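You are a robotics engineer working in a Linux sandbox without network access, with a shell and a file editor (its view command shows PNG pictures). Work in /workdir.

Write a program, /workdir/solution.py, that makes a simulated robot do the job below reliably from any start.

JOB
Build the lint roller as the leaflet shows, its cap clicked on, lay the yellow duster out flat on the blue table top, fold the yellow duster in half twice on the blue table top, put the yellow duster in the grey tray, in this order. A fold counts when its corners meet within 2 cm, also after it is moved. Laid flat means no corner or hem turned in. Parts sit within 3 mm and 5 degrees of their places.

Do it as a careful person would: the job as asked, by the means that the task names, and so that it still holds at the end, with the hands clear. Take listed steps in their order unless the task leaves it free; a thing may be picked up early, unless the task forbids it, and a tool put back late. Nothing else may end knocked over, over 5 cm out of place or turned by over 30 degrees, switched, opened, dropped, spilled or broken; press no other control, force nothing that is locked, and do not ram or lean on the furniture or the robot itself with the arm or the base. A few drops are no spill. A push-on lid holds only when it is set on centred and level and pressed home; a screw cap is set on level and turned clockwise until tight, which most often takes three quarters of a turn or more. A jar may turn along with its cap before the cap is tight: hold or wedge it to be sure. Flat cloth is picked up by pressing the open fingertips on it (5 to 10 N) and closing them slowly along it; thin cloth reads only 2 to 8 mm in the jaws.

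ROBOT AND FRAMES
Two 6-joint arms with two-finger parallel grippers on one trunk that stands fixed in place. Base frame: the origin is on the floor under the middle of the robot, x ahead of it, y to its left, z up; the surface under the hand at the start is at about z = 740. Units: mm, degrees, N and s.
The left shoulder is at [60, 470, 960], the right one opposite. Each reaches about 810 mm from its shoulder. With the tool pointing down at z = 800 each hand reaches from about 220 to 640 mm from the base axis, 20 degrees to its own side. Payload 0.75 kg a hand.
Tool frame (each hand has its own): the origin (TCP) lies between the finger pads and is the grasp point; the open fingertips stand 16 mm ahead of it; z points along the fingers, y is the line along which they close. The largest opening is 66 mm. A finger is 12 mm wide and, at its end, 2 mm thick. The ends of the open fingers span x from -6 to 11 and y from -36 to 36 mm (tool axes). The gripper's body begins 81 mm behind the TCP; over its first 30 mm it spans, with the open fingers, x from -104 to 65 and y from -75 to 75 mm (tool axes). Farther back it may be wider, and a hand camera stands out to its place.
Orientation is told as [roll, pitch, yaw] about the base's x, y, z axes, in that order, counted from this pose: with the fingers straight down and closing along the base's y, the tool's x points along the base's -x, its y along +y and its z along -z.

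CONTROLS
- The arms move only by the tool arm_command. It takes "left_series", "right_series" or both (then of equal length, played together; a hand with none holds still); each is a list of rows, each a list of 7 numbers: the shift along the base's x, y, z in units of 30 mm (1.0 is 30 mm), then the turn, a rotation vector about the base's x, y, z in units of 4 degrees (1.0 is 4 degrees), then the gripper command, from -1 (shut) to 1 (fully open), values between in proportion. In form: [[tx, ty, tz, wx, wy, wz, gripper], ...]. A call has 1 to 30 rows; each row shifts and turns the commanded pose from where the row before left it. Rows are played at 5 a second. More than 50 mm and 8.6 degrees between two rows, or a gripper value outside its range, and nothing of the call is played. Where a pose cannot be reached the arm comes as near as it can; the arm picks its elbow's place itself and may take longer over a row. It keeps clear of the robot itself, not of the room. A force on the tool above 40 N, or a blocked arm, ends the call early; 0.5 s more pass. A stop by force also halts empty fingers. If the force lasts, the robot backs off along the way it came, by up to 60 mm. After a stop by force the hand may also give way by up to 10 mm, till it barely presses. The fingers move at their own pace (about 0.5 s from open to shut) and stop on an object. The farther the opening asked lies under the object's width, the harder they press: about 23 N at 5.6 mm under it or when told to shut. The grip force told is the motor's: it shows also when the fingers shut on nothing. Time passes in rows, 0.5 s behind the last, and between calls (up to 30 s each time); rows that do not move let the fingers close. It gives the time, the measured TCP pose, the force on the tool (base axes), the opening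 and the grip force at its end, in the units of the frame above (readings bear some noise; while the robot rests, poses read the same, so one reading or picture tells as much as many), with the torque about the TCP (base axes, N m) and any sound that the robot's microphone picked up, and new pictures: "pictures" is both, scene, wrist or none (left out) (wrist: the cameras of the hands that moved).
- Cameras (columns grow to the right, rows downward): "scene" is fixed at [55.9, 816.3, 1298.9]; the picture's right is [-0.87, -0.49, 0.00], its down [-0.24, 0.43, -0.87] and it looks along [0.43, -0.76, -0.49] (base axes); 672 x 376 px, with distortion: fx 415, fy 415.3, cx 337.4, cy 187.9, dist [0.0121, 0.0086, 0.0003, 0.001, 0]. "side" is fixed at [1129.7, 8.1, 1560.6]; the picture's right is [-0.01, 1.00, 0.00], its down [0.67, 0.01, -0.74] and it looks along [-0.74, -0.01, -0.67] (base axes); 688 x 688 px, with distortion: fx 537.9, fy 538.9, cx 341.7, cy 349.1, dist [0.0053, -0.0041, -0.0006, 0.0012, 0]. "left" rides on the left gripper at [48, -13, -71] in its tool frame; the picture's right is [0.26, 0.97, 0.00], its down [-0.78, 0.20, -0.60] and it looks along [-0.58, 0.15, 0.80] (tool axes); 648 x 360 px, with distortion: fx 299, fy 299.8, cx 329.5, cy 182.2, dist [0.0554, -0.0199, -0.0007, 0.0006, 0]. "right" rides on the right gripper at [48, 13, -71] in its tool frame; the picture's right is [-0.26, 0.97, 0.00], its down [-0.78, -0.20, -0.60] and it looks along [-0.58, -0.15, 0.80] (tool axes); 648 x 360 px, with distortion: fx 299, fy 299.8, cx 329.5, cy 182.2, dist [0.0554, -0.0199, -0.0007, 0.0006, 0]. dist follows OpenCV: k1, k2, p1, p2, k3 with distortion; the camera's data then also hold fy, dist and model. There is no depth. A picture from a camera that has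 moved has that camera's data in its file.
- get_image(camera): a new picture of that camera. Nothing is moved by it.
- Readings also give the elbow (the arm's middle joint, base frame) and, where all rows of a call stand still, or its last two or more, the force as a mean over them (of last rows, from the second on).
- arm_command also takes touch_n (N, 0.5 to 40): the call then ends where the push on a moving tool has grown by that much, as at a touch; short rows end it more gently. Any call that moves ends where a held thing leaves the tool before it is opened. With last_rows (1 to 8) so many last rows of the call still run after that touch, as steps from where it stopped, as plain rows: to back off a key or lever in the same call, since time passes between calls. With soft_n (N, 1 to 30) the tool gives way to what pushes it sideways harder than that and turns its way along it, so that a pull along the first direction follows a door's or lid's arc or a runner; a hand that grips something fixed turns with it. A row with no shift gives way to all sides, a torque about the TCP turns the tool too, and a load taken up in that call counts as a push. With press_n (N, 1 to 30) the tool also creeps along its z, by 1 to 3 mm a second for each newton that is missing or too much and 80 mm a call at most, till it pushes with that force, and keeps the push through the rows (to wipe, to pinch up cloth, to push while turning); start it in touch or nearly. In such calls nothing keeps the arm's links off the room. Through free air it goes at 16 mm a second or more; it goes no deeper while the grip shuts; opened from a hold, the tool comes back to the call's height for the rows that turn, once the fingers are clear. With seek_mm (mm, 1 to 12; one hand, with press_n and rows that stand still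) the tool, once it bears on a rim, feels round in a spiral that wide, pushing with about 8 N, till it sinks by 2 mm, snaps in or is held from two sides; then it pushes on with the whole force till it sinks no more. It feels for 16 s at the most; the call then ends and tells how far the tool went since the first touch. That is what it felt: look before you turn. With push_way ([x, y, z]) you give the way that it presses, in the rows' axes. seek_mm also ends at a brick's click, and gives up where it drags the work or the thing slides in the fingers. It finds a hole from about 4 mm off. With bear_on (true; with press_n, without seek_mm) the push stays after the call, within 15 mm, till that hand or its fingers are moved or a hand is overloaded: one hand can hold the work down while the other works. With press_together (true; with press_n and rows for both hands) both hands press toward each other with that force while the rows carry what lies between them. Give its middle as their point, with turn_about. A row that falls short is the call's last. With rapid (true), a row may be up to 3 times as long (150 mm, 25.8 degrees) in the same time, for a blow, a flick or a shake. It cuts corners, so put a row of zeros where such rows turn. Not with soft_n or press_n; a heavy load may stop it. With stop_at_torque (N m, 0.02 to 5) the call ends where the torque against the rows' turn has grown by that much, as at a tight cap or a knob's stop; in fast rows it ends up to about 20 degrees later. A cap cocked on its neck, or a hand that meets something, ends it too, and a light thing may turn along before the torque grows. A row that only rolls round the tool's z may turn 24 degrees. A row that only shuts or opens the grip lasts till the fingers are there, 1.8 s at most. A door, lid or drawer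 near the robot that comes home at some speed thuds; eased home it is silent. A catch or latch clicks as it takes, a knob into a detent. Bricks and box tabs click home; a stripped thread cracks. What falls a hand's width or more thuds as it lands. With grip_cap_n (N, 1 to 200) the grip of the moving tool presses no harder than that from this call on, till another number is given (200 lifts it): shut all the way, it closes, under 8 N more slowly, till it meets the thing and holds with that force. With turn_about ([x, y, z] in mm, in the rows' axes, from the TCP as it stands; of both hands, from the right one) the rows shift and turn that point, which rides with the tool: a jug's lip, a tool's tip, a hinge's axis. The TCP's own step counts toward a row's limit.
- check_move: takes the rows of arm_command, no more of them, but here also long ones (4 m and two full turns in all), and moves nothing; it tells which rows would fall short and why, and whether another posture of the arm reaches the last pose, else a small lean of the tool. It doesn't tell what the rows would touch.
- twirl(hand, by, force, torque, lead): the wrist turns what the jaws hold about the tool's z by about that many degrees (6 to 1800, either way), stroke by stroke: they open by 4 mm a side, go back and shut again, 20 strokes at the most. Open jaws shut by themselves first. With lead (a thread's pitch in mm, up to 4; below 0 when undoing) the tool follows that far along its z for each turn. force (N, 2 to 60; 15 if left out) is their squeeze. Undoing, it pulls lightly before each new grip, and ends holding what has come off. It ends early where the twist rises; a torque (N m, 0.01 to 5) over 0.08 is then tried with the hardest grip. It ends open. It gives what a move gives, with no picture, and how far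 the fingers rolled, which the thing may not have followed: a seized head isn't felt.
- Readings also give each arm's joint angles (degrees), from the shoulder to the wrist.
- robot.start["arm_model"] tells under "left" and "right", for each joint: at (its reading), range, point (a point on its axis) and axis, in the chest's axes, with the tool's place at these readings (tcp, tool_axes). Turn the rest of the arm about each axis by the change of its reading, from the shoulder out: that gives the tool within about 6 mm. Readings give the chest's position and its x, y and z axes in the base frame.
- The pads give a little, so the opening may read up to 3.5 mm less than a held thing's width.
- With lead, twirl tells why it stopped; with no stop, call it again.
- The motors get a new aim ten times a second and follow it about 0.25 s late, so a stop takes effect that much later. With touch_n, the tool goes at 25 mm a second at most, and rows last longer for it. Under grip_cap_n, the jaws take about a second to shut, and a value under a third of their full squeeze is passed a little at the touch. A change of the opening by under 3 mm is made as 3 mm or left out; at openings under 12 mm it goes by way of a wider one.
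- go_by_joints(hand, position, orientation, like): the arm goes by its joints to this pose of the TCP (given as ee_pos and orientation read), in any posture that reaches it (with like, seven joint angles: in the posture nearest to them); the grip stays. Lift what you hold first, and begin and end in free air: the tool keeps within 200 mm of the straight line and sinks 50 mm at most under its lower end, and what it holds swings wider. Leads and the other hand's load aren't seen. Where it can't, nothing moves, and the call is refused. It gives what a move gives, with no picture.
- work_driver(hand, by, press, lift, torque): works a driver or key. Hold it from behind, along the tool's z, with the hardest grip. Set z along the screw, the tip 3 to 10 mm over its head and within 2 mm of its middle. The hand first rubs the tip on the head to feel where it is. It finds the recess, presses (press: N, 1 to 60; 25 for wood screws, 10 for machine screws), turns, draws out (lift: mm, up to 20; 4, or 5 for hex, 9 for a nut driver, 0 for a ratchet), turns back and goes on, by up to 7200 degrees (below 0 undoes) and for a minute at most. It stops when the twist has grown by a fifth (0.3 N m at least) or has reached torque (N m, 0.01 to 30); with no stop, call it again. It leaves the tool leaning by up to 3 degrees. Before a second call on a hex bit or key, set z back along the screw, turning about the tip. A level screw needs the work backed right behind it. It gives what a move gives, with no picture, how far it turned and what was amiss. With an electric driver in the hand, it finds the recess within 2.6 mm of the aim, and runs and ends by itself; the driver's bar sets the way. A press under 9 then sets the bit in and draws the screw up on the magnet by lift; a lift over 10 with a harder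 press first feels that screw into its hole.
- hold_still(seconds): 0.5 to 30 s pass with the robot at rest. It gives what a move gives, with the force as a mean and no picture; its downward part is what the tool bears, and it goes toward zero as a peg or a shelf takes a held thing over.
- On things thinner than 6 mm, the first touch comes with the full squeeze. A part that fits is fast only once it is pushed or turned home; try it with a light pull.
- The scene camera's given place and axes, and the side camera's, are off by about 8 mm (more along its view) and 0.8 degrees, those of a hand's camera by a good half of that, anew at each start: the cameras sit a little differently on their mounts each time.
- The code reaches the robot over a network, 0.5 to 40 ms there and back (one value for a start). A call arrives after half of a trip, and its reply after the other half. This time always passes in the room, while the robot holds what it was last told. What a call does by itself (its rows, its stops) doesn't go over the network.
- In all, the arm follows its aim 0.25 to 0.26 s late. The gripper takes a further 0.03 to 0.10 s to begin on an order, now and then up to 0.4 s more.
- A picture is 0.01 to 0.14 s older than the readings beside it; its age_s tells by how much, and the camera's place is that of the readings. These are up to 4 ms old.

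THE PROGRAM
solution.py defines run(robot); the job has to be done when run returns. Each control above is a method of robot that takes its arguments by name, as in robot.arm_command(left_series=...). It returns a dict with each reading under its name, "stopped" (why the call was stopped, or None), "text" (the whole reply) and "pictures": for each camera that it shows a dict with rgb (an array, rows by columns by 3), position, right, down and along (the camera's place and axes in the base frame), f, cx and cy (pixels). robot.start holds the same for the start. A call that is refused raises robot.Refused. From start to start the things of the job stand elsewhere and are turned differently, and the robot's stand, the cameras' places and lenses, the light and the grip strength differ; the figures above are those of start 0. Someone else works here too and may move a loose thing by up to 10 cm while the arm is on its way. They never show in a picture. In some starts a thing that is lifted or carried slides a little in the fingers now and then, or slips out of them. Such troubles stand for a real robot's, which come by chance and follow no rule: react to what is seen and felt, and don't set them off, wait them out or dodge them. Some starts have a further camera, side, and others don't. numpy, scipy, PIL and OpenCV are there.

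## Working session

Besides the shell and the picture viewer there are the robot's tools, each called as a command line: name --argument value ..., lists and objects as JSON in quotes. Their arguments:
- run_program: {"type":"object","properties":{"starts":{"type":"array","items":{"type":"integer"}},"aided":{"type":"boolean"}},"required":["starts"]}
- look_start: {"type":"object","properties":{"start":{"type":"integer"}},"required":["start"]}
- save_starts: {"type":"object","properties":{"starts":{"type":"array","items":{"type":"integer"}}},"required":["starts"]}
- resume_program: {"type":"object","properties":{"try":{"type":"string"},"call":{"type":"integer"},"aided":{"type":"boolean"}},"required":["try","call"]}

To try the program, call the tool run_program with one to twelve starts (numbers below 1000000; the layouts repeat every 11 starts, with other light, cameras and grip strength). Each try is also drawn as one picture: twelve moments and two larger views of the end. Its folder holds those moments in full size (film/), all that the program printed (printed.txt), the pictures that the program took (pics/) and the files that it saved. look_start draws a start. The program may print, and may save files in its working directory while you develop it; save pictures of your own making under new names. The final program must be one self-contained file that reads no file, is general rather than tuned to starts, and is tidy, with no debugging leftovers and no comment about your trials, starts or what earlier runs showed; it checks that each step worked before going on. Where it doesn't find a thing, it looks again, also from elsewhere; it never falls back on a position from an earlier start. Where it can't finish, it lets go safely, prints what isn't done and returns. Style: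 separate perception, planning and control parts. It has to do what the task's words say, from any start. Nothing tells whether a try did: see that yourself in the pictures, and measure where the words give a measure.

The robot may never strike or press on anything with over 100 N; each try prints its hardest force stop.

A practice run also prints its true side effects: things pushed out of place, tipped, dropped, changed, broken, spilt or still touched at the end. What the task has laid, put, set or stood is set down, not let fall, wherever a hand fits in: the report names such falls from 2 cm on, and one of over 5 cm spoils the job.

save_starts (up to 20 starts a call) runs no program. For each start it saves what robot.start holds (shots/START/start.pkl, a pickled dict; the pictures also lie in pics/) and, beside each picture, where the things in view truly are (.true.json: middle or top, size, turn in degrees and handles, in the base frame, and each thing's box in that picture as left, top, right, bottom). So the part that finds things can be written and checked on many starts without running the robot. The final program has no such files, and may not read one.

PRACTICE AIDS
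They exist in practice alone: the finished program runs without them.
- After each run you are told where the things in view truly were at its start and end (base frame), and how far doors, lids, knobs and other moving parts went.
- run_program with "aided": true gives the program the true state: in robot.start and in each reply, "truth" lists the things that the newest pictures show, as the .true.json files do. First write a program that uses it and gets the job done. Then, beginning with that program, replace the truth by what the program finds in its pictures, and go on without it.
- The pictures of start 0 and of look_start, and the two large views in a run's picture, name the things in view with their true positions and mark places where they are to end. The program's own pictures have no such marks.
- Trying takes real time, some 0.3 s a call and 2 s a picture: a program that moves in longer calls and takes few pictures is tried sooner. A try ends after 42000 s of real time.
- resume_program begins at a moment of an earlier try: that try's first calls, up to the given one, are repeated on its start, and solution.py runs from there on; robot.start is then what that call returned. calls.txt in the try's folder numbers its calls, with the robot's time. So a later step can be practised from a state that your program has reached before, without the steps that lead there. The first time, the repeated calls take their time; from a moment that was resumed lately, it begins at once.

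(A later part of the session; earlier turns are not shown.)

```bash
cd /workdir && nproc && free -g | head -2 && ls runs | tail -22 && cat dev/last.py && cat dev/x_f5.py && cat build.py && sed -n 1,80p dev/hooks.py 2>/dev/null; ls dev
```

```text
2
               total        used        free      shared  buff/cache   available
Mem:               3           0           3           0           0           3
030_start41
031_start41
032_start41
033_start41
034_start41
035_start41
036_start52
036_start53
036_start54
036_start55
036_start56
036_start57
036_start58
036_start59
036_start60
036_start61
036_start62
036_start63
037_start58
038_start58
039_start58
040_start58
import sys,re,glob; sys.path.insert(0,'/workdir/dev')
from v import *
run=sorted(glob.glob('/workdir/runs/*'))[-1].split('/')[-1]
print(re.sub(r' t=\d+ rt=\d+','',''.join(l[:210].rstrip()+'\n' for l in open(f'/workdir/runs/{run}/out.txt'))))
log=logof(run); kinds=sys.argv[1].split(',') if len(sys.argv)>1 else ['left','right']
ims=[];lab=[]
for k in kinds:
    for i,c,p in pics(log,k):
        if log[i]['tag'].startswith('main') and 'gaze' not in log[i]['tag']:
            im=np.asarray(p['rgb']); im=im[::-1,::-1][40:300,150:490] if c in('left','right') else im[170:430,130:470] if c=='side' else im[60:320,150:490]
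            ims.append(cv2.resize(im,(300,230),interpolation=cv2.INTER_AREA)); lab.append(f'{log[i]["n"]}{c[0]}')
if ims: mont(ims,cols=5,labels=lab)
def find_corner(view, guess, ways):
    edges=[find_edge(view, guess+12*a+16*b, heading(a)) for a,b in (ways,ways[::-1])]
    return None if None in edges else guess+sum((12+e)*a for e,a in zip(edges,ways))
def edge_axes(inward,layers,az,lean): return rot((1.7+1.3*layers)*at_height(toward(heading(inward)-90),0))@tool_axes(az,lean)
def transport(rig,V,corners):
    tray=rig.scene.tray; way=-tray.R[:2,1]
    ends=corners[np.argsort(corners@way)[2:]]; inward=unit(side_along(corners,-way)); az=heading(inward)-90
    pose=tips_at(at_height(ends.mean(0)+(V['flap3']-V['open3']/2)*inward,TABLE_Z),edge_axes(inward,4,az,0))
    note(suits(rig.scene,rig.arms['right'],pose))
    rig.travel('right',pose.shifted(50*UP),opening=PINCH_OPENING)
    touch_down(rig,{'right':pose},16); rig.look('right',**PRESS)
    gather(rig,['right'],22*inward); rig.look('right'); note('w',rig.width('right'))
    duster(rig,tag='scooped')
    a=rig.tips('right')[:2]; b=tray.p[:2]+(87.5-V['flap3']+10)*way; az=heading(way)+90
    rig.lead({'right':[stop(*(a+15*way),TABLE_Z+35,az),stop(*(a+45*way),TABLE_Z+58,az)]},8); rig.look('right'); duster(rig,tag='up')
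    rig.lead({'right':[stop(*(b-110*way),TABLE_Z+58,az)]},12); duster(rig,tag='half')
    rig.lead({'right':[stop(*(b-60*way),TABLE_Z+45,az),stop(*b,TABLE_Z+22,az)]},12); duster(rig,tag='in'); rig.look('right')
    release(rig,['right'],30)
    look_at_rectangle(rig,tray.p[:2],(175,175),TRAY_FLOOR+8)

def first_fold(rig,V):
    centre=own(rig).mean(0); fold=FIRST_FOLD
    corners = look_at_rectangle(rig, centre, (CLOTH_SIZE, fold.width))
    line = hover_over(rig, middle_line(corners.mean(0), side_along(corners, toward(90)), fold.margin), fold.margin)
    poses = plan_crease(rig.scene, rig.arms, line._replace(centre=line.centre - V['lead'] / 2 * toward(line.angle + 90)))
    touch_down(rig, poses); gather(rig, poses); check_hold(rig)
    way=toward(180); line=line_between(rig)._replace(span=line.span - 3); steps=ramp(V['ramp'])
    laid=Line(np.array([V['xc']+22,line.centre[1]]),90,line.span)
    rig.lead(line.stops(way, [(0, 60), (0, 200)]), 15); duster(rig,tag='lifted')
    rig.lead(laid.stops(way, steps[:1]), 15, rest=3)
    rig.lead(laid.stops(way, steps[1:]), 15)
    release(rig, HANDS, 20); park(rig)
    return laid.centre-FOLD_TRAIL*way
def second_fold(rig,V,centre):
    corners=look_at_rectangle(rig,centre,(350,175)); h='right'
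    way=unit(side_along(corners,toward(90))); out=toward(heading(way)-90); az=heading(out)
    corner=corners[(corners@(out-way)).argmax()]
    stance=lambda c: tips_at(at_height(c+(FLAP-22)*way-V['margin']*out,TABLE_Z),edge_axes(way,2,az,0))
    note(suits(rig.scene,rig.arms[h],stance(corner)))
    rig.travel(h,backed_off(stance(corner),60),opening=PINCH_OPENING)
    c=find_corner(rig.look(h),corner,(way,-out)); note('corner',corner,c)
    if c is not None: corner=c
    touch_down(rig,{h:stance(corner)},12); rig.look(h,**PRESS); note('down',rig.pose(h).p-stance(corner).p)
    gather(rig,[h],22*way); rig.look(h); a=rig.tips(h)[:2]; note('shut',a,rig.width(h)); duster(rig,tag='gripped')
    margin=(corner-a)@out; flap=(a-corner)@way; note('margin',margin,'flap',flap)
    go=lambda p,steps,pace=12: rig.lead({h:[stop(*(p+s*way),TABLE_Z+z,az) for s,z in steps]},pace)
    go(a,[(0,40),(-V['back']*.6,V['H']*.7),(-V['back'],V['H'])]); duster(rig,tag='drawn')
    go(a,[(55-V['back'],145)]); c=duster(rig,tag='upright')
    far=c[np.argsort(c[:,2])[:2],:2].mean(0)
    v=gaze(rig,'left',[far-20*way-20*out],260,-60); 
    t=find_corner(v[0],far,(-way,-out)) if v else None; note('target',far,t); park(rig,['left'])
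    g=far-margin*out-V['short']*way
    go(g,[(-95,118),(-50,78),(-22,40)]); duster(rig,tag='hover'); note('own',find_corner(rig.look(h),far,(-way,-out)))
    go(g,[(-8,22),(0,V['low'])],6); duster(rig,tag='landed'); rig.look(h); note(rig.tips(h),g)
    rig.move(h,rig.pose(h).shifted(at_height(12*way,0)),2.5,rest=0,opening=(SHUT,24))
    rig.move(h,backed_off(rig.pose(h),80),10)
    return look_at_rectangle(rig,far-87*way-87*out,(175,175),CLOTH_Z+6)
def main(rig,spy):
    restore(rig,'/workdir/runs/036_start58/ck_flat.pkl')
    V=dict(xc=295,ramp=240,lead=7,margin=55,back=70,H=170,short=30,low=14,flap3=34,open3=44); V.update(VARIANT)
    transport(rig,V,second_fold(rig,V,first_fold(rig,V)))
import glob,sys
src=''.join(open(f).read() for f in sorted(glob.glob('/workdir/src/[a-z]_*.py')))
open('/workdir/dev/sol.py','w').write(src)
if len(sys.argv)>1:
    if sys.argv[1]=='final': src=''.join(l for l in src.splitlines(True) if not l.rstrip().endswith('#D'))
    extra='' if sys.argv[1]=='final' else open('/workdir/dev/hooks.py').read()+(open(sys.argv[1]).read() if sys.argv[1]!='dev' else '')
    open('/workdir/solution.py','w').write(src+extra)


# ---------------- development hooks (never in the final file) ----------------
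import sys, pickle, time, traceback, os
np.set_printoptions(suppress=True, linewidth=200, precision=1)
NAMES={'lint roller handle':'stand','bearing ring':'ring','roller drum':'drum','fresh lint roll':'roll','roller end cap':'cap','roller cover':'cover','yellow duster':'duster','grey tray':'tray','leaflet':'leaflet'}
class Spy:
    def __init__(s, robot):
        s.r=robot; s.start=robot.start; s.Refused=robot.Refused; s.log=[]; s.truth={}; s.n=0; s.t0=time.time(); s.keep('start',{},robot.start)
    def keep(s,name,kw,r):
        d={k:v for k,v in r.items() if k!='text'}; d['call']=name; d['n']=s.n; d['kw']=kw
        f=sys._getframe(2); tags=[]
        while f and f.f_code.co_name!='run': tags.append(f.f_code.co_name); f=f.f_back
        d['tag']='/'.join(tags[::-1])
        if RIG[0] is not None: d['arms']={h:(a.offsets.copy(),tuple(a.mount)) for h,a in RIG[0].arms.items()}
        s.log.append(d)
        for t in r.get('truth',[]):
            if t['name'] in NAMES: s.truth[NAMES[t['name']]]=t
        if r.get('stopped') or r.get('heard'): print(f'  [{s.n}] {d["tag"]} stop:',r.get('stopped'),'| sound:',r.get('heard'))
    def __getattr__(s,name):
        def call(**kw):
            r=getattr(s.r,name)(**kw); s.n+=1; s.keep(name,kw,r); return r
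        return call
RIG=[None]; SPY=[None]
def note(*a): print(f'[{SPY[0].n}] t={RIG[0].reply["time_s"]:.0f} rt={time.time()-SPY[0].t0:.0f}',*a)
def plain(x):
    if isinstance(x,Body): return ('B',x.name,tuple(x.pose))
    if isinstance(x,Pose): return ('P',tuple(x))
    return x
def unplain(x):
    if isinstance(x,tuple) and isinstance(x[0],str): return Body(x[1],Pose(*x[2])) if x[0]=='B' else Pose(*x[1])
    return x
def checkpoint(rig,name):
    st=dict(n=SPY[0].n,arms={h:(a.offsets,tuple(a.mount)) for h,a in rig.arms.items()},openings=dict(rig.openings),held={h:plain(b) for h,b in rig.held.items()},
            bodies={n:plain(b) for n,b in rig.scene.bodies.items()},leaflet=plain(rig.scene.leaflet),tray=plain(rig.scene.tray),front=rig.scene.front)
    pickle.dump(st,open(f'ck_{name}.pkl','wb')); note('checkpoint',name)
def restore(rig,path):
    st=pickle.load(open(path,'rb'))
    for h,(o,m) in st['arms'].items(): rig.arms[h].offsets=o; rig.arms[h].mount=Pose(*m)
    rig.openings=st['openings']; rig.held={h:unplain(b) for h,b in st['held'].items()}
    rig.scene.bodies={n:unplain(b) for n,b in st['bodies'].items()}; rig.scene.leaflet=unplain(st['leaflet']); rig.scene.tray=unplain(st['tray'])
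    SPY[0].n=st['n']; rig.scene.front=st.get('front') or rig.scene.bodies['stand'].pose.p[0]-280
def run(robot):
    sys.stdout=open('out.txt','w',buffering=1)
    spy=SPY[0]=Spy(robot); rig=RIG[0]=Rig(spy)
    try: main(rig,spy)
    except Exception: traceback.print_exc(file=sys.stdout)
    pickle.dump(spy.log,open('log.pkl','wb'))
__pycache__
_v.py
_x.py
cal1.py
cal2.pkl
cal2.py
cal3.py
cal4.py
cl.py
dry.py
dry2.py
ed.py
fit0.py
hooks.py
hull.py
kin0.py
last.py
lay.py
layouts.pkl
lib0.py
seq.py
sol.py
t1.py
t10.py
t11.py
t12.py
t13.py
t14.py
t15.py
t16.py
t17.py
t18.py
t19.py
t2.py
t20.py
t21.py
t22.py
t23.py
t24.py
t25.py
t26.py
t3.py
t30.py
t31.py
t32.py
t33.py
t34.py
t4.py
t40.py
t41.py
t42.py
t43.py
t5.py
t6.py
t7.py
t8.py
t9.py
v.py
x_all.py
x_build.py
x_c1.py
x_c2.py
x_c3.py
x_carry.py
x_edge.py
x_f2.py
x_f5.py
x_lay.py
x_p1.py
x_peck.py
x_pick.py
x_servo.py
x_step.py
x_survey.py
```

```bash
cd /workdir && for r in runs/03[789]_* runs/040_*; do echo "== $r"; cut -c1-190 $r/out.txt | grep -v "^ *$" | tail -32; done 2>/dev/null | head -150
```

```text
== runs/037_start58
[704] t=1073 rt=1 {'left': (array([240.7, 118.8, 740. ]), False), 'right': (array([ 234.3, -209.2,  740. ]), False)}
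[715] t=1089 rt=12 down left [238.1 121.9 747.1] [-2.6  3.1  7.1] 10.1
[716] t=1090 rt=13 down right [ 232.2 -212.1  748.8] [-1.9 -3.   8.8] 12.1
[720] t=1093 rt=22 closing [[582, 126, 746], [574, -223, 743], [222, -223, 741], [228, 133, 741]] open 1.0 top 749.0 
[722] t=1095 rt=27 closing [[582, 126, 746], [574, -223, 743], [222, -223, 741], [228, 134, 741]] open 1.0 top 749.0 
[724] t=1097 rt=32 shut left [259.  123.3 743.3] w 0.0
[725] t=1098 rt=34 shut right [ 256.1 -211.   748.3] w 0.0
[727] t=1099 rt=37 up [[582, 126, 746], [574, -223, 743], [222, -223, 741], [228, 133, 741]] open 1.0 top 749.0 
[728] t=1100 rt=38 up left [259.5 124.  768.9] w 0.0
[729] t=1101 rt=39 up right [ 256.9 -211.2  777.1] w 0.0
[731] t=1107 rt=44 carried [[582, 126, 746], [574, -224, 744], [222, -223, 741], [228, 133, 741]] open 1.0 top 748.0 
[732] t=1108 rt=46 over left [566.3 107.2 749.9] w 0.0
[733] t=1108 rt=48 over right [ 557.1 -204.4  745.1] w 0.0
[738] t=1121 rt=61 end [[582, 127, 745], [573, -223, 743], [222, -223, 741], [228, 133, 741]] open 1.0 top 749.0 
== runs/038_start58
[712] t=1087 rt=18 down left [387.3 121.6 741.8] [-2.5  3.6  1.9] 10.2
[713] t=1088 rt=20 down right [ 552.2 -212.5  741. ] [-3.8 -1.4  1. ] 10.7
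[717] t=1092 rt=35 closing [[584, 124, 745], [571, -216, 746], [223, -219, 741], [231, 136, 741]] open 0.98 top 750.0 
[721] t=1095 rt=47 closing [[581, 126, 744], [558, -191, 764], [224, -222, 741], [237, 136, 741]] open 0.96 top 764.0 
[723] t=1096 rt=53 closing [[579, 127, 743], [559, -187, 772], [231, -228, 741], [243, 131, 741]] open 0.94 top 772.0 
[725] t=1098 rt=60 shut left [395.2  97.9 741.9] w 2.0
[726] t=1099 rt=63 shut right [ 561.4 -192.   741.1] w 3.0
[728] t=1101 rt=70 up [[576, 126, 743], [551, -185, 791], [232, -230, 741], [242, 128, 741]] open 0.93 top 791.0 
[729] t=1102 rt=72 up left [388.1  98.3 767.8] w 1.7
[730] t=1102 rt=75 up right [ 552.4 -190.5  761.5] w 2.0
== runs/039_start58
[765] t=1185 rt=243 true far [517.5 -19. ]
[765] t=1185 rt=243 seen {'left': array([507.7, -18.4]), 'right': array([ 539.7, -207.4])}
[767] t=1190 rt=259 hover [[464, -61, 794], [512, -11, 743], [523, -25, 743], [463, -55, 779]] open 0.26 top 794.0 
[768] t=1190 rt=263 target left [507.7 -18.4] None
[769] t=1191 rt=266 target right [ 539.7 -207.4] None
[771] t=1193 rt=275 landed [[486, -59, 772], [510, -5, 743], [523, -19, 742], [485, -52, 757]] open 0.26 top 772.0 
[772] t=1194 rt=278 left [482.5 -63.9 753.6] [484.6 -62.2]
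[773] t=1195 rt=281 right [ 503.5 -172.5  751.9] [ 503.5 -173.7]
[775] t=1196 rt=288 opened [[510, -50, 780], [510, -4, 743], [523, -19, 742], [491, -48, 753]] open 0.26 top 780.0 
[783] t=1215 rt=307 RECT (175, 175) sides [166.8 185.3 176.6 173.9] faults [11.3  8.1] [[514, -50, 778], [509, -3, 743], [522, -18, 743], [490, -42, 749]] open 0.26 top 778.0 
[783] t=1215 rt=307 GAPS [19.8 38.5 40.4 43.8 48.1 58.8]
[783] t=1215 rt=307 True
[792] t=1228 rt=337 w 3.6
[793] t=1228 rt=338 scooped [[517, -43, 775], [502, 3, 743], [516, -11, 742], [489, -37, 754]] open 0.24 top 777.0 
[796] t=1232 rt=358 up [[524, -98, 771], [511, -52, 743], [524, -67, 742], [494, -90, 753]] open 0.23 top 811.0 
[798] t=1235 rt=376 half [[496, -228, 741], [475, -198, 743], [486, -214, 742], [455, -220, 752]] open 0.23 top 830.0 
[800] t=1238 rt=395 in [[489, -315, 745], [465, -291, 747], [476, -304, 747], [446, -317, 762]] open 0.25 top 792.0 
[808] t=1248 rt=417 RECT (175, 175) sides [163.7 182.7 202.3 176.1] faults [27.2 16.4] [[489, -315, 745], [465, -290, 747], [476, -304, 747], [447, -317, 762]] open 0.26 top 781.0 
[808] t=1248 rt=417 GAPS [17.1 17.8 34.7 35.1 35.7 45.4]
Traceback (most recent call last):
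  File "solution.py", line 2396, in run
    try: main(rig,spy)
         ~~~~^^^^^^^^^
  File "solution.py", line 2508, in main
    transport(rig,V,second_fold(rig,V,first_fold(rig,V)))
    ~~~~~~~~~^^^^^^^^^^^^^^^^^^^^^^^^^^^^^^^^^^^^^^^^^^^^
  File "solution.py", line 2504, in transport
    look_at_rectangle(rig,tray.p[:2],(175,175),TRAY_FLOOR+8)
    ~~~~~~~~~~~~~~~~~^^^^^^^^^^^^^^^^^^^^^^^^^^^^^^^^^^^^^^^
  File "solution.py", line 2157, in look_at_rectangle
    raise Setback("the duster doesn't lie as it should")
<run_path>.Setback: the duster doesn't lie as it should
== runs/040_start58
[711] t=1080 rt=9 RECT (350.0, 350.0) sides [348.9 351.2 354.4 357.8] faults [1.9 4.2] [[582, 126, 746], [574, -223, 743], [222, -223, 741], [229, 133, 741]] open 1.0 top 749.0 
[711] t=1080 rt=9 GAPS [349.1 352.  353.1 356.1 495.7 501.4]
[713] t=1086 rt=15 hover left -12.5 -6.5 0.120
[715] t=1092 rt=19 hover right -16.5 3.5 0.129
[724] t=1108 rt=72 lifted [[426, 128, 763], [412, -222, 766], [411, -225, 765], [414, 131, 762]] open 0.07 top 942.0 
[737] t=1137 rt=127 RECT (350, 175) sides [170.7 356.5 174.7 358.2] faults [17.7  6.2] [[477, 125, 746], [471, -226, 744], [467, -230, 743], [466, 127, 742]] open 0.5 top 756.0 
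[737] t=1137 rt=127 GAPS [  5.7  11.9 351.1 353.  355.2 357. ]
[737] t=1137 rt=127 False
[739] t=1140 rt=130 corner [ 467.7 -232.8] [ 464.6 -235.7]
[746] t=1148 rt=143 down [2.7 1.4 2.2]
[749] t=1153 rt=159 shut [ 415.7 -204.7] 2.6
[750] t=1153 rt=160 gripped [[478, 118, 746], [456, -222, 756], [455, -216, 741], [467, 120, 742]] open 0.48 top 768.0 
[750] t=1153 rt=160 margin 49.66893037008759 flap 29.67887766020412
[752] t=1157 rt=176 drawn [[513, -25, 746], [448, -290, 905], [442, -283, 890], [503, -23, 742]] open 0.36 top 914.0 
[754] t=1158 rt=184 upright [[513, -25, 746], [452, -241, 895], [449, -231, 875], [503, -23, 742]] open 0.32 top 900.0 
[756] t=1164 rt=203 target [508. -24.] [511.9 -27.6]
[759] t=1174 rt=236 hover [[513, -19, 746], [488, -95, 793], [493, -88, 770], [502, -17, 742]] open 0.26 top 794.0 
[760] t=1174 rt=239 own None
[762] t=1176 rt=249 landed [[507, -7, 748], [490, -68, 774], [494, -65, 749], [496, -6, 742]] open 0.26 top 776.0 
[763] t=1177 rt=254 [459.2 -52.8 755. ] [457.6 -52.7]
[770] t=1186 rt=273 RECT (175, 175) sides [175.4 176.8 184.  169.2] faults [9.9 7.2] [[507, -5, 746], [509, -6, 761], [504, -24, 757], [496, -5, 742]] open 0.26 top 776.0 
[770] t=1186 rt=273 GAPS [11.7 15.2 19.1 22.2 23.  25.5]
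[770] t=1186 rt=273 True
[779] t=1200 rt=308 w 6.6
[780] t=1200 rt=309 scooped [[511, 3, 745], [516, 0, 758], [511, -18, 756], [501, 3, 741]] open 0.24 top 776.0 
[783] t=1203 rt=324 up [[506, -56, 744], [511, -59, 757], [504, -78, 756], [496, -55, 741]] open 0.23 top 806.0 
[785] t=1206 rt=340 half [[469, -204, 743], [472, -203, 746], [466, -221, 752], [459, -203, 741]] open 0.22 top 828.0 
[787] t=1209 rt=355 in [[460, -295, 748], [467, -298, 756], [460, -319, 756], [451, -296, 745]] open 0.24 top 786.0 
[795] t=1219 rt=378 RECT (175, 175) sides [173.3 181.4 186.2 165.8] faults [9.3 6.1] [[460, -299, 748], [467, -301, 756], [461, -322, 756], [451, -300, 746]] open 0.26 top 776.0 
[795] t=1219 rt=378 GAPS [ 9.3 10.8 18.9 21.8 24.4 26.2]
```

```bash
cd /workdir && for r in runs/03[0-6]_*; do if grep -q "RECT (175\|RECT (350.0, 175\|lifted" $r/out.txt; then echo "== $r"; grep -E "lifted|turned|folded|RECT|GAPS|hangs|scoop|FLAT|  shut" $r/out.txt | tail -22 | sed -E 's/ t=[0-9]+ rt=[0-9]+//; s/open [0-9.]+ //' | cut -c1-175; fi; done 2>/dev/null | grep -v GAPS | head -130
```

```text
== runs/036_start52
[1126] checkpoint lifted2
[1128] turned [[537, 56, 771], [568, 55, 787], [573, 40, 787], [608, 40, 813]] top 955.0 
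[1130] folded [[435, 47, 741], [431, 49, 743], [439, 29, 749], [424, 32, 756]] top 790.0 
[1139] RECT (175.0, 175.0) sides [178.2 192.3 173.6 171.5] faults [21.4 16.3] [[433, 47, 741], [428, 49, 743], [437, 29, 749], [423, 31, 755]] top 776.0 
[1153] scoop [263.8 -46.9] [275.9 -45.3 745.4] [294.2 -39.6] w 8.1
[1160] RECT (175.0, 175.0) sides [178.3 194.4 170.2 170. ] faults [22.9 17. ] [[437, 44, 741], [432, 46, 743], [439, 26, 749], [425, 28, 754]] top 765.0 
[1174] scoop [268.3 -48.1] [278.8 -44.3 745.3] [296.  -40.3] w 6.4
[1177] hangs [[301, 34, 751], [301, 41, 751], [302, 58, 778], [309, 75, 796]] top 956.0 
[1191] RECT (175.0, 175.0) sides [168.9 185.1 193.  193.3] faults [20.8 16.9] [[267, -73, 741], [266, -70, 741], [281, -87, 748], [282, -97, 755]] top 773.0 
[1203] scoop [ 343.  -256.2] [ 338.9 -251.1  744.6] [ 346.8 -227.1] w 9.2
[1210] RECT (175.0, 175.0) sides [170.7 186.5 192.7 188.4] faults [21.  17.2] [[265, -67, 741], [265, -63, 741], [280, -82, 749], [282, -92, 755]] top 771.0 
[1223] scoop [ 349.6 -246.8] [ 345.7 -242.3  744.3] [ 352.2 -218. ] w 9.0
[1230] RECT (175.0, 175.0) sides [170.7 185.5 193.5 189.7] faults [20.8 16.6] [[263, -63, 741], [263, -59, 741], [279, -78, 749], [281, -88, 755]] top 770.0 
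[1244] scoop [ 356.2 -238.8] [ 358.6 -229.4  744.8] [ 358.1 -210.6] w 4.2
[1247] hangs [[333, -258, 753], [333, -248, 760], [329, -218, 789], [322, -203, 812]] top 969.0 
[1255] RECT (175.0, 175.0) sides [169.7 207.  184.6 181.8] faults [15.  13.6] [[357, -345, 745], [306, -350, 745], [327, -372, 756], [324, -387, 762]] top 782.0 
== runs/036_start54
[575]   shut left -1.75 [61. 60.] [40.5 44. ] want -3.5 w 3.1
[576]   shut right 2.5 [155. 166.] [47. 42.] want 3.5 w 4.0
[578] lifted [[402, 113, 761], [404, -230, 766], [382, -237, 761], [391, 121, 758]] top 940.0 
[578] checkpoint lifted1
[580] turned [[214, 115, 786], [554, 126, 774], [564, 80, 766], [207, 104, 784]] top 960.0 
[582] folded [[221, -2, 752], [566, -10, 750], [575, -17, 741], [217, -7, 741]] top 785.0 
[593] RECT (350.0, 175.0) sides [358.1 174.7 357.9 179.6] faults [5.1 5.9] [[221, -1, 752], [566, -9, 750], [575, -17, 741], [217, -7, 741]] top 756.0 
[609]   shut left 0.75 [148.  75.] [45.5 44. ] want 0.0 w 4.0
[610]   shut right -0.75 [114. 108.] [54.  55.5] want 0.0 w 3.2
[612] lifted [[367, -21, 760], [414, -33, 759], [384, -39, 747], [374, -27, 747]] top 939.0 
[612] checkpoint lifted2
[614] turned [[554, 41, 790], [578, 32, 790], [565, 21, 773], [564, 33, 778]] top 956.0 
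[616] folded [[421, 31, 741], [440, 27, 753], [447, 21, 742], [442, 14, 741]] top 786.0 
[625] RECT (175.0, 175.0) sides [174.7 171.8 183.7 179.9] faults [5.  6.5] [[420, 31, 741], [439, 27, 753], [446, 21, 742], [441, 14, 741]] top 775.0 
[637] scoop [266.9 -43.5] [273.3 -46.7 744.2] [293.7 -37.3] w 2.2
[644] RECT (175.0, 175.0) sides [176.3 172.1 182.8 177.7] faults [8.1 5.8] [[441, 19, 741], [451, 9, 754], [464, 6, 742], [460, 0, 741]] top 767.0 
Spreading the duster anew: the folded duster can't be picked up.
[1015] FLAT? sides [ 75.6 452.  296.4 353.5] cut 189.4 stray 77.8 area 0.296 [[426, 40, 748], [256, -231, 741], [348, -154, 751], [312, 147, 756]] top 789.0 
== runs/036_start55
[601] lifted [[386, 126, 768], [400, -228, 770], [405, -226, 769], [416, 126, 781]] top 944.0 
[601] checkpoint lifted1
[603] turned [[199, 88, 789], [553, 117, 765], [548, 150, 770], [199, 123, 804]] top 963.0 
[605] folded [[210, -15, 741], [567, -20, 741], [562, -6, 743], [207, -16, 742]] top 782.0 
[616] RECT (350.0, 175.0) sides [353.3 183.3 360.1 173.8] faults [11.2 10.2] [[210, -14, 741], [567, -20, 741], [562, -4, 745], [207, -15, 742]] top 755.0 
[805] FLAT? sides [339.8 285.4 299.6 351.8] cut 16.9 stray 29.6 area 0.804 [[274, 134, 741], [474, 129, 754], [566, -181, 741], [212, -205, 741]] top 764.0 
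[904] FLAT? sides [322.5 347.9 306.9 359.7] cut 5.4 stray 4.6 area 0.892 [[577, 129, 741], [296, 119, 748], [299, -233, 741], [592, -221, 741]] top 752.0 
[1008] FLAT? sides [352.6 349.2 350.3 357.1] cut 9.6 stray 6.5 area 0.991 [[220, 128, 750], [549, 125, 764], [572, -215, 741], [223, -224, 744]] top 764.0 
[1015] RECT (350.0, 350.0) sides [351.9 351.  349.3 355.4] faults [6.9 4.5] [[220, 128, 750], [549, 125, 764], [572, -215, 741], [223, -224, 744]] top 764.0 
[1031]   shut left 2.25 [146. 151.] [45.  40.5] want -3.5 w 2.2
[1032]   shut right -2.25 [151. 149.] [41.  45.5] want 3.5 w 2.3
[1048]   shut left 2.25 [151. 166.] [44.5 40. ] want -3.5 w 2.2
[1049]   shut right -2.25 [150. 152.] [41.  45.5] want 3.5 w 2.3
[1064]   shut left 3.25 [154. 149.] [45.5 39. ] want -3.5 w 2.3
[1065]   shut right 4.0 [146. 133.] [41. 33.] want 3.5 w 2.3
[1077]   shut left 4.0 [265. 186.] [46.5 38.5] want -3.5 w 2.6
[1079] lifted [[408, 130, 761], [442, 111, 779], [406, -234, 780], [400, -226, 762]] top 939.0 
[1079] checkpoint lifted1
[1081] turned [[202, 87, 793], [223, 140, 807], [566, 101, 785], [555, 94, 764]] top 961.0 
[1083] folded [[216, -13, 741], [234, -23, 766], [579, -37, 741], [573, -18, 741]] top 781.0 
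== runs/036_start58
[726]   shut left -1.5 [153. 189.] [41. 44.] want -3.5 w 3.0
[727]   shut right 2.25 [154. 154.] [45.  40.5] want 3.5 w 2.6
[729] lifted [[422, 128, 760], [409, -223, 764], [408, -228, 763], [408, 129, 758]] top 940.0 
[729] checkpoint lifted1
[731] turned [[205, 118, 786], [555, 119, 770], [561, 119, 767], [205, 104, 785]] top 960.0 
[733] folded [[215, 0, 745], [568, -6, 744], [576, -10, 743], [218, -6, 741]] top 785.0 
[744] RECT (350.0, 175.0) sides [357.5 174.5 358.5 177.9] faults [7.6 6.6] [[215, 0, 745], [568, -6, 744], [576, -10, 743], [218, -6, 741]] top 760.0 
[759]   shut left 3.5 [103.  99.] [48.5 41.5] want 0.0 w 2.6
[760]   shut right -1.5 [112.  99.] [44. 47.] want 0.0 w 2.6
[776]   shut left -0.75 [105.  97.] [42.5 44. ] want 0.0 w 4.3
[777]   shut right -1.75 [114. 178.] [45.  48.5] want 0.0 w 2.3
[787]   shut right 7.75 [135.  66.] [36.  20.5] want 0.0 w 4.6
[797]   shut right None [120.   2.] [31.5 40. ] want 0.0 w 3.6
[799] lifted [[371, -49, 765], [416, -48, 772], [414, -55, 756], [377, -40, 754]] top 941.0 
[799] checkpoint lifted2
[801] turned [[545, 14, 774], [590, 26, 789], [593, 18, 771], [550, 28, 766]] top 951.0 
[803] folded [[398, 33, 747], [435, 28, 746], [446, 18, 742], [442, 20, 741]] top 797.0 
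[812] RECT (175.0, 175.0) sides [161.  174.1 176.4 164. ] faults [11.4  8.1] [[406, 40, 741], [447, 29, 744], [457, 18, 744], [453, 21, 741]] top 791.0 
Spreading the duster anew: the folded duster can't be picked up.
== runs/036_start63
[516] FLAT? sides [353.8 356.  351.8 356. ] cut 8.7 stray 6.0 area 0.986 [[581, 78, 741], [578, -274, 741], [224, -276, 741], [243, 68, 741]] top 748.0 
[523] RECT (350.0, 350.0) sides [354.5 353.2 349.7 358.5] faults [11.5  5.2] [[581, 78, 741], [578, -274, 741], [224, -276, 741], [243, 68, 741]] top 748.0 
[539]   shut left -1.5 [167. 175.] [40.5 43.5] want -3.5 w 2.4
[540]   shut right 3.0 [154. 152.] [46. 40.] want 3.5 w 2.2
[542] lifted [[421, 78, 757], [406, -273, 770], [404, -283, 769], [421, 66, 764]] top 946.0 
[542] checkpoint lifted1
[544] turned [[201, 87, 789], [548, 92, 771], [558, 89, 767], [211, 91, 799]] top 965.0 
[546] folded [[210, -5, 741], [565, -14, 741], [570, -24, 741], [225, -39, 745]] top 783.0 
[557] RECT (350.0, 175.0) sides [354.9 178.8 360.6 177.6] faults [9.  6.7] [[210, -5, 741], [565, -13, 741], [570, -23, 741], [225, -38, 745]] top 769.0 
[572]   shut left 2.5 [164. 131.] [45.5 40.5] want 0.0 w 2.1
[573]   shut right 1.0 [233. 168.] [42.5 40.5] want 0.0 w 3.2
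[584]   shut left None [  1. 146.] [51.  40.5] want 0.0 w 2.9
[594]   shut left None [  1. 173.] [43.  41.5] want 0.0 w 3.0
[605]   shut left None [  1. 148.] [48.5 30. ] want 0.0 w 3.5
[607] lifted [[378, -26, 756], [382, -28, 786], [428, -121, 741], [370, -94, 748]] top 940.0 
[607] checkpoint lifted2
[609] turned [[569, 31, 778], [581, 38, 812], [579, -84, 741], [553, -62, 745]] top 954.0 
[611] folded [[435, 57, 741], [430, 47, 744], [499, -83, 741], [476, -57, 741]] top 789.0 
[620] RECT (175.0, 175.0) sides [250.6 260.9 189.  181.6] faults [74.7 37.6] [[436, 58, 741], [431, 48, 743], [501, -82, 741], [477, -56, 741]] top 771.0 
```

```bash
cd /workdir && head -30 runs/039_start58/out.txt | cut -c1-200; ls runs/039_start58; sed -n '1,3p' runs/039_start58/calls.txt; grep -n "" runs/039_start58/calls.txt | sed -n '728,745p' | cut -c1-120; cat dev/v.py; grep -n "GRIPPER_BOXES\|^TIPS\|def tips_at\|def tool_axes\|def at_ease" -A6 src/a_geometry.py src/b_vision.py | head -90
```

```text
[711] t=1080 rt=8 RECT (350.0, 350.0) sides [348.8 351.8 354.6 357.1] faults [2.7 4.4] [[582, 126, 746], [574, -223, 743], [222, -223, 741], [229, 133, 741]] open 1.0 top 749.0 
[711] t=1080 rt=8 GAPS [349.1 352.  353.1 356.1 495.7 501.4]
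[713] t=1086 rt=13 hover left -12.5 -6.5 0.120
[715] t=1092 rt=17 hover right -16.0 4.0 0.124
[738] t=1146 rt=153 RECT (350, 175) sides [356.3 178.  360.6 174. ] faults [10.7  7. ] [[260, -20, 744], [613, -13, 743], [623, -27, 743], [265, -26, 741]] open 0.5 top 761.0 
[738] t=1146 rt=153 GAPS [  8.4  17.2 348.2 353.1 358.  363.1]
[738] t=1146 rt=153 left False
[740] t=1153 rt=159 corner left [259.9 -20.2] [257.9 -27.7]
[740] t=1153 rt=159 right False
[743] t=1162 rt=165 corner right [ 260.6 -194.2] [ 263.  -183.1]
[753] t=1172 rt=187 down left [ 2.9 -1.   6.6]
[754] t=1173 rt=191 down right [-3.9 -4.8  5. ]
[757] t=1177 rt=211 shut left [285.7 -49.9 746.7] 2.0
[758] t=1178 rt=215 shut right [ 291.5 -162.9  745.3] 2.3
[759] t=1178 rt=216 gripped [[288, -44, 765], [606, -11, 743], [615, -25, 743], [289, -37, 750]] open 0.47 top 765.0 
[761] t=1182 rt=230 drawn [[266, -38, 910], [512, -11, 743], [523, -25, 744], [266, -31, 895]] open 0.39 top 913.0 
[763] t=1184 rt=237 upright [[322, -44, 909], [512, -12, 743], [523, -26, 743], [321, -38, 894]] open 0.32 top 909.0 
[763] t=1184 rt=237 [array([317.9, -48.8, 890.6]), array([ 321.5, -164.2,  883.9])] [2.0, 2.3]
[765] t=1185 rt=243 true far [517.5 -19. ]
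[765] t=1185 rt=243 seen {'left': array([507.7, -18.4]), 'right': array([ 539.7, -207.4])}
[767] t=1190 rt=259 hover [[464, -61, 794], [512, -11, 743], [523, -25, 743], [463, -55, 779]] open 0.26 top 794.0 
[768] t=1190 rt=263 target left [507.7 -18.4] None
[769] t=1191 rt=266 target right [ 539.7 -207.4] None
[771] t=1193 rt=275 landed [[486, -59, 772], [510, -5, 743], [523, -19, 742], [485, -52, 757]] open 0.26 top 772.0 
[772] t=1194 rt=278 left [482.5 -63.9 753.6] [484.6 -62.2]
[773] t=1195 rt=281 right [ 503.5 -172.5  751.9] [ 503.5 -173.7]
[775] t=1196 rt=288 opened [[510, -50, 780], [510, -4, 743], [523, -19, 742], [491, -48, 753]] open 0.26 top 780.0 
[783] t=1215 rt=307 RECT (175, 175) sides [166.8 185.3 176.6 173.9] faults [11.3  8.1] [[514, -50, 778], [509, -3, 743], [522, -18, 743], [490, -42, 749]] open 0.26 top 778.0 
[783] t=1215 rt=307 GAPS [19.8 38.5 40.4 43.8 48.1 58.8]
[783] t=1215 rt=307 True
calls.txt
film
film.png
log.pkl
out.txt
pics
printed.txt
sil_710_over.png
sil_737_over.png
sil_765_target.png
sil_782_over.png
sil_807_over.png
solution.py
1 2.2 s arm_command
2 2.9 s arm_command
3 4.5 s arm_command
728:728 1126.1 s arm_command
729:729 1128.3 s arm_command
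730:730 1134.4 s arm_command
731:731 1138.0 s arm_command
732:732 1141.1 s arm_command
733:733 1141.8 s arm_command
734:734 1143.2 s arm_command
735:735 1144.0 s arm_command
736:736 1145.4 s arm_command
737:737 1146.1 s arm_command
738:738 1146.3 s get_image
739:739 1152.7 s arm_command
740:740 1153.4 s arm_command
741:741 1160.2 s arm_command
742:742 1160.9 s arm_command
743:743 1161.7 s arm_command
744:744 1163.2 s arm_command
745:745 1164.4 s arm_command
import pickle,cv2,numpy as np,glob,sys
def logof(run): return pickle.load(open(glob.glob(f'/workdir/runs/{run}*/log.pkl')[0],'rb'))
def pics(log,cam=None):
    return [(i,c,p) for i,d in enumerate(log) for c,p in d.get('pictures',{}).items() if cam is None or c==cam or (isinstance(cam,tuple) and c in cam)]
def mont(ims,name='m',cols=3,labels=None,size=None):
    ims=[np.ascontiguousarray(i).copy() for i in ims]
    if size is None: size=(ims[0].shape[1],ims[0].shape[0])
    ims=[cv2.resize(i,size,interpolation=cv2.INTER_AREA if i.shape[1]>size[0] else cv2.INTER_CUBIC) for i in ims]
    ims=[np.dstack([i]*3) if i.ndim==2 else i for i in ims]
    if labels is not None:
        for i,l in zip(ims,labels): cv2.putText(i,str(l),(5,20),0,0.6,(255,0,0),2)
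    while len(ims)%cols: ims.append(np.zeros_like(ims[0]))
    m=np.vstack([np.hstack(ims[i:i+cols]) for i in range(0,len(ims),cols)])
    cv2.imwrite(f'/workdir/view/{name}.png',m[...,::-1])
def view_of(d,h):
    import sol
    a=sol.Arm(h); a.offsets=d['arms'][h][0]; a.mount=sol.Pose(*d['arms'][h][1])
    return sol.View(a,d['pictures'][h],d)
def draw(v,bodies,scale=3,crop=None,others=(),flats=False):
    import sol
    im=cv2.resize(v.rgb,None,fx=scale,fy=scale,interpolation=cv2.INTER_CUBIC)
    im=(255*(im/255.)**0.7).astype(np.uint8)
    for b,c in zip(bodies,[(255,0,0),(0,255,0),(0,0,255),(255,255,0),(255,0,255)]):
        p,_=sol.outline(v,b,others,flats)
        for u in v.project(b.pose.to_world(p)): cv2.circle(im,tuple(int(x) for x in (u+.5)*scale),1,c,-1)
    im=im[::-1,::-1]
    if crop: im=im[crop[1]*scale:crop[3]*scale,crop[0]*scale:crop[2]*scale]
    return im
def ck(path):
    import sol
    st=pickle.load(open('/workdir/runs/'+path,'rb'))
    f=lambda x:(sol.Body(x[1],sol.Pose(*x[2])) if x[0]=='B' else sol.Pose(*x[1])) if isinstance(x,tuple) else x
    st['held']={h:f(b) for h,b in st['held'].items()}; st['bodies']={h:f(b) for h,b in st['bodies'].items()}; st['leaflet']=f(st['leaflet']); st['tray']=f(st['tray'])
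    return st
np.set_printoptions(suppress=True,linewidth=200,precision=1)
def scatter(x,y,c,xr,yr,size=(760,170),step=None):
    im=np.full((size[1],size[0],3),255,np.uint8)
    f=lambda a,b:(int((a-xr[0])/(xr[1]-xr[0])*size[0]),int((yr[1]-b)/(yr[1]-yr[0])*size[1]))
    if step:
        for g in np.arange(np.ceil(yr[0]/step)*step,yr[1],step): cv2.line(im,f(xr[0],g),f(xr[1],g),(215,215,215)); cv2.putText(im,f'{g:.1f}',f(xr[0],g),0,.35,(0,0,0))
    for a,b,k in zip(x,y,c): cv2.circle(im,f(a,b),2,{'r':(255,0,0),'b':(0,0,255),'k':(0,0,0),'g':(0,160,0)}[k],-1)
    im[0]=0; im[:,0]=0
    return im
def film(runs,cams=('side',),after=32,cols=4,size=(380,320),crop=(130,250,510,570),sel=None):
    ims=[];lab=[]
    for r in runs:
        log=logof(r); P=[(log[i]['n'],c,p) for i,c,p in pics(log,cams) if log[i]['n']>after]
        if sel is not None: P=[P[k] for k in sel if -len(P)<=k<len(P)]
        for n,c,p in P:
            im=np.asarray(p['rgb'])
            if c=='side': im=im[crop[1]:crop[3],crop[0]:crop[2]]
            elif c!='scene': im=im[::-1,::-1]
            ims.append(cv2.resize(im,size,interpolation=cv2.INTER_AREA)); lab.append(f'{r.split("start")[-1]}:{n}{c[0]}')
        while len(runs)>1 and len(ims)%cols: ims.append(np.zeros_like(ims[0])); lab.append('')
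    mont(ims,cols=cols,labels=lab)
def sils(run,cols=5,size=(300,300),sel=None):
    fs=sorted(glob.glob(f'/workdir/runs/{run}/sil_*.png'),key=lambda f:int(f.split('sil_')[1].split('_')[0]))
    if sel is not None: fs=[f for f in fs if sel(int(f.split('sil_')[1].split('_')[0]),f)]
    return [cv2.resize(cv2.imread(f)[...,::-1],size,interpolation=cv2.INTER_AREA) for f in fs],[run.split('start')[-1]+':'+f.split('sil_')[1][:-4] for f in fs]
def side(run,ns=None,size=(300,300),after=33):
    log=logof(run); P=[(log[i]['n'],p) for i,c,p in pics(log,'side') if (log[i]['n'] in ns if ns else log[i]['n']>after)]
    return [cv2.resize(np.asarray(p['rgb'])[80:560,100:580],size,interpolation=cv2.INTER_AREA) for n,p in P],[f'{run.split("start")[-1]}:{n}' for n,p in P]
def cat(*parts,cols=5,name='m'): mont(sum((p[0] for p in parts),[]),name,cols,sum((p[1] for p in parts),[]))
def wrist(run,ns=None,size=(300,230),tag=None,crop=(150,40,490,300)):
    log=logof(run); P=[(log[i]['n'],c,p) for i,c,p in pics(log,('left','right')) if (log[i]['n'] in ns if ns else tag in log[i]['tag'])]
    return [cv2.resize(np.asarray(p['rgb'])[::-1,::-1][crop[1]:crop[3],crop[0]:crop[2]],size,interpolation=cv2.INTER_AREA) for n,c,p in P],[f'{run.split("start")[-1]}:{n}{c[0]}' for n,c,p in P]
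import re
def sil_at(run,pat,size=(300,300),kind='over'):
    ns=[(int(re.match(r'\[(\d+)',l).group(1)),l) for l in open(f'/workdir/runs/{run}/out.txt') if re.search(pat,l) and l[0]=='[']
    fs={int(f.split('sil_')[1].split('_')[0]):f for f in glob.glob(f'/workdir/runs/{run}/sil_*.png')}
    ims=[];lab=[]
    for n,l in ns:
        k=max(x for x in fs if x<=n); ims.append(cv2.resize(cv2.imread(fs[k])[...,::-1],size,interpolation=cv2.INTER_AREA)); lab.append(f'{run.split("start")[-1]}:{n} '+' '.join(l.split()[-2:])[:9]*('hem' in pat))
    return ims,lab
src/a_geometry.py:24:TIPS = np.array([3.9, 0.0, 15.4])
src/a_geometry.py-25-
src/a_geometry.py-26-
src/a_geometry.py-27-class Failure(Exception):
src/a_geometry.py-28-    """A step of the job can't be done."""
src/a_geometry.py-29-
src/a_geometry.py-30-
--
src/a_geometry.py:75:def tool_axes(azimuth, lean):
src/a_geometry.py-76-    """Tool axes with the fingers leaning from straight down toward the azimuth."""
src/a_geometry.py-77-    return rot([0, 0, azimuth]) @ rot([0, -lean, 0]) @ TOOL_DOWN
src/a_geometry.py-78-
src/a_geometry.py-79-
src/a_geometry.py-80-class Pose(namedtuple("Pose", "p R")):
src/a_geometry.py-81-    """A place p and axes R (as columns)."""
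--
src/a_geometry.py:116:def tips_at(point, axes):
src/a_geometry.py-117-    """The tool's pose that has the middle of the fingertips at a point."""
src/a_geometry.py-118-    return Pose(np.asarray(point, float) - axes @ TIPS, axes)
src/a_geometry.py-119-
src/a_geometry.py-120-
src/a_geometry.py-121-def distance_to_segment(points, a, b):
src/a_geometry.py-122-    share = np.clip((points - a) @ (b - a) / max((b - a) @ (b - a), 1e-9), 0, 1)
--
src/a_geometry.py:178:    def at_ease(self, pose):
src/a_geometry.py-179-        """Whether a tool pose is far enough within reach for the arm's sag to do no harm."""
src/a_geometry.py-180-        return norm(pose.p - self.HAND * pose.R[:, 2] - self.shoulder) < 582 and self.joints(pose)[4] < 115
src/a_geometry.py-181-
src/a_geometry.py-182-    def capsules(self, pose):
src/a_geometry.py-183-        """The arm at a tool pose as segments with radii."""
src/a_geometry.py-184-        elbow, wrist, _ = self.links(self.joints(pose))
--
src/a_geometry.py:207:GRIPPER_BOXES = [((-17, 17), (-75, 75), (-100, -76)), ((-35, 33), (-75, 75), (-101, -98)),
src/a_geometry.py-208-                 ((-38, -20), (-13, 13), (-135, -87)), ((-115, -58), (-24, 24), (-138, -97)),
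src/a_geometry.py-209-                 ((-35, 15), (-22, 22), (-135, -100)), ((-33, 33), (-33, 33), (-225, -135))]
src/a_geometry.py-210-
src/a_geometry.py-211-
src/a_geometry.py-212-def finger_blocks(opening):
src/a_geometry.py-213-    """The corners of the convex pieces of both fingers, in the tool frame."""
```

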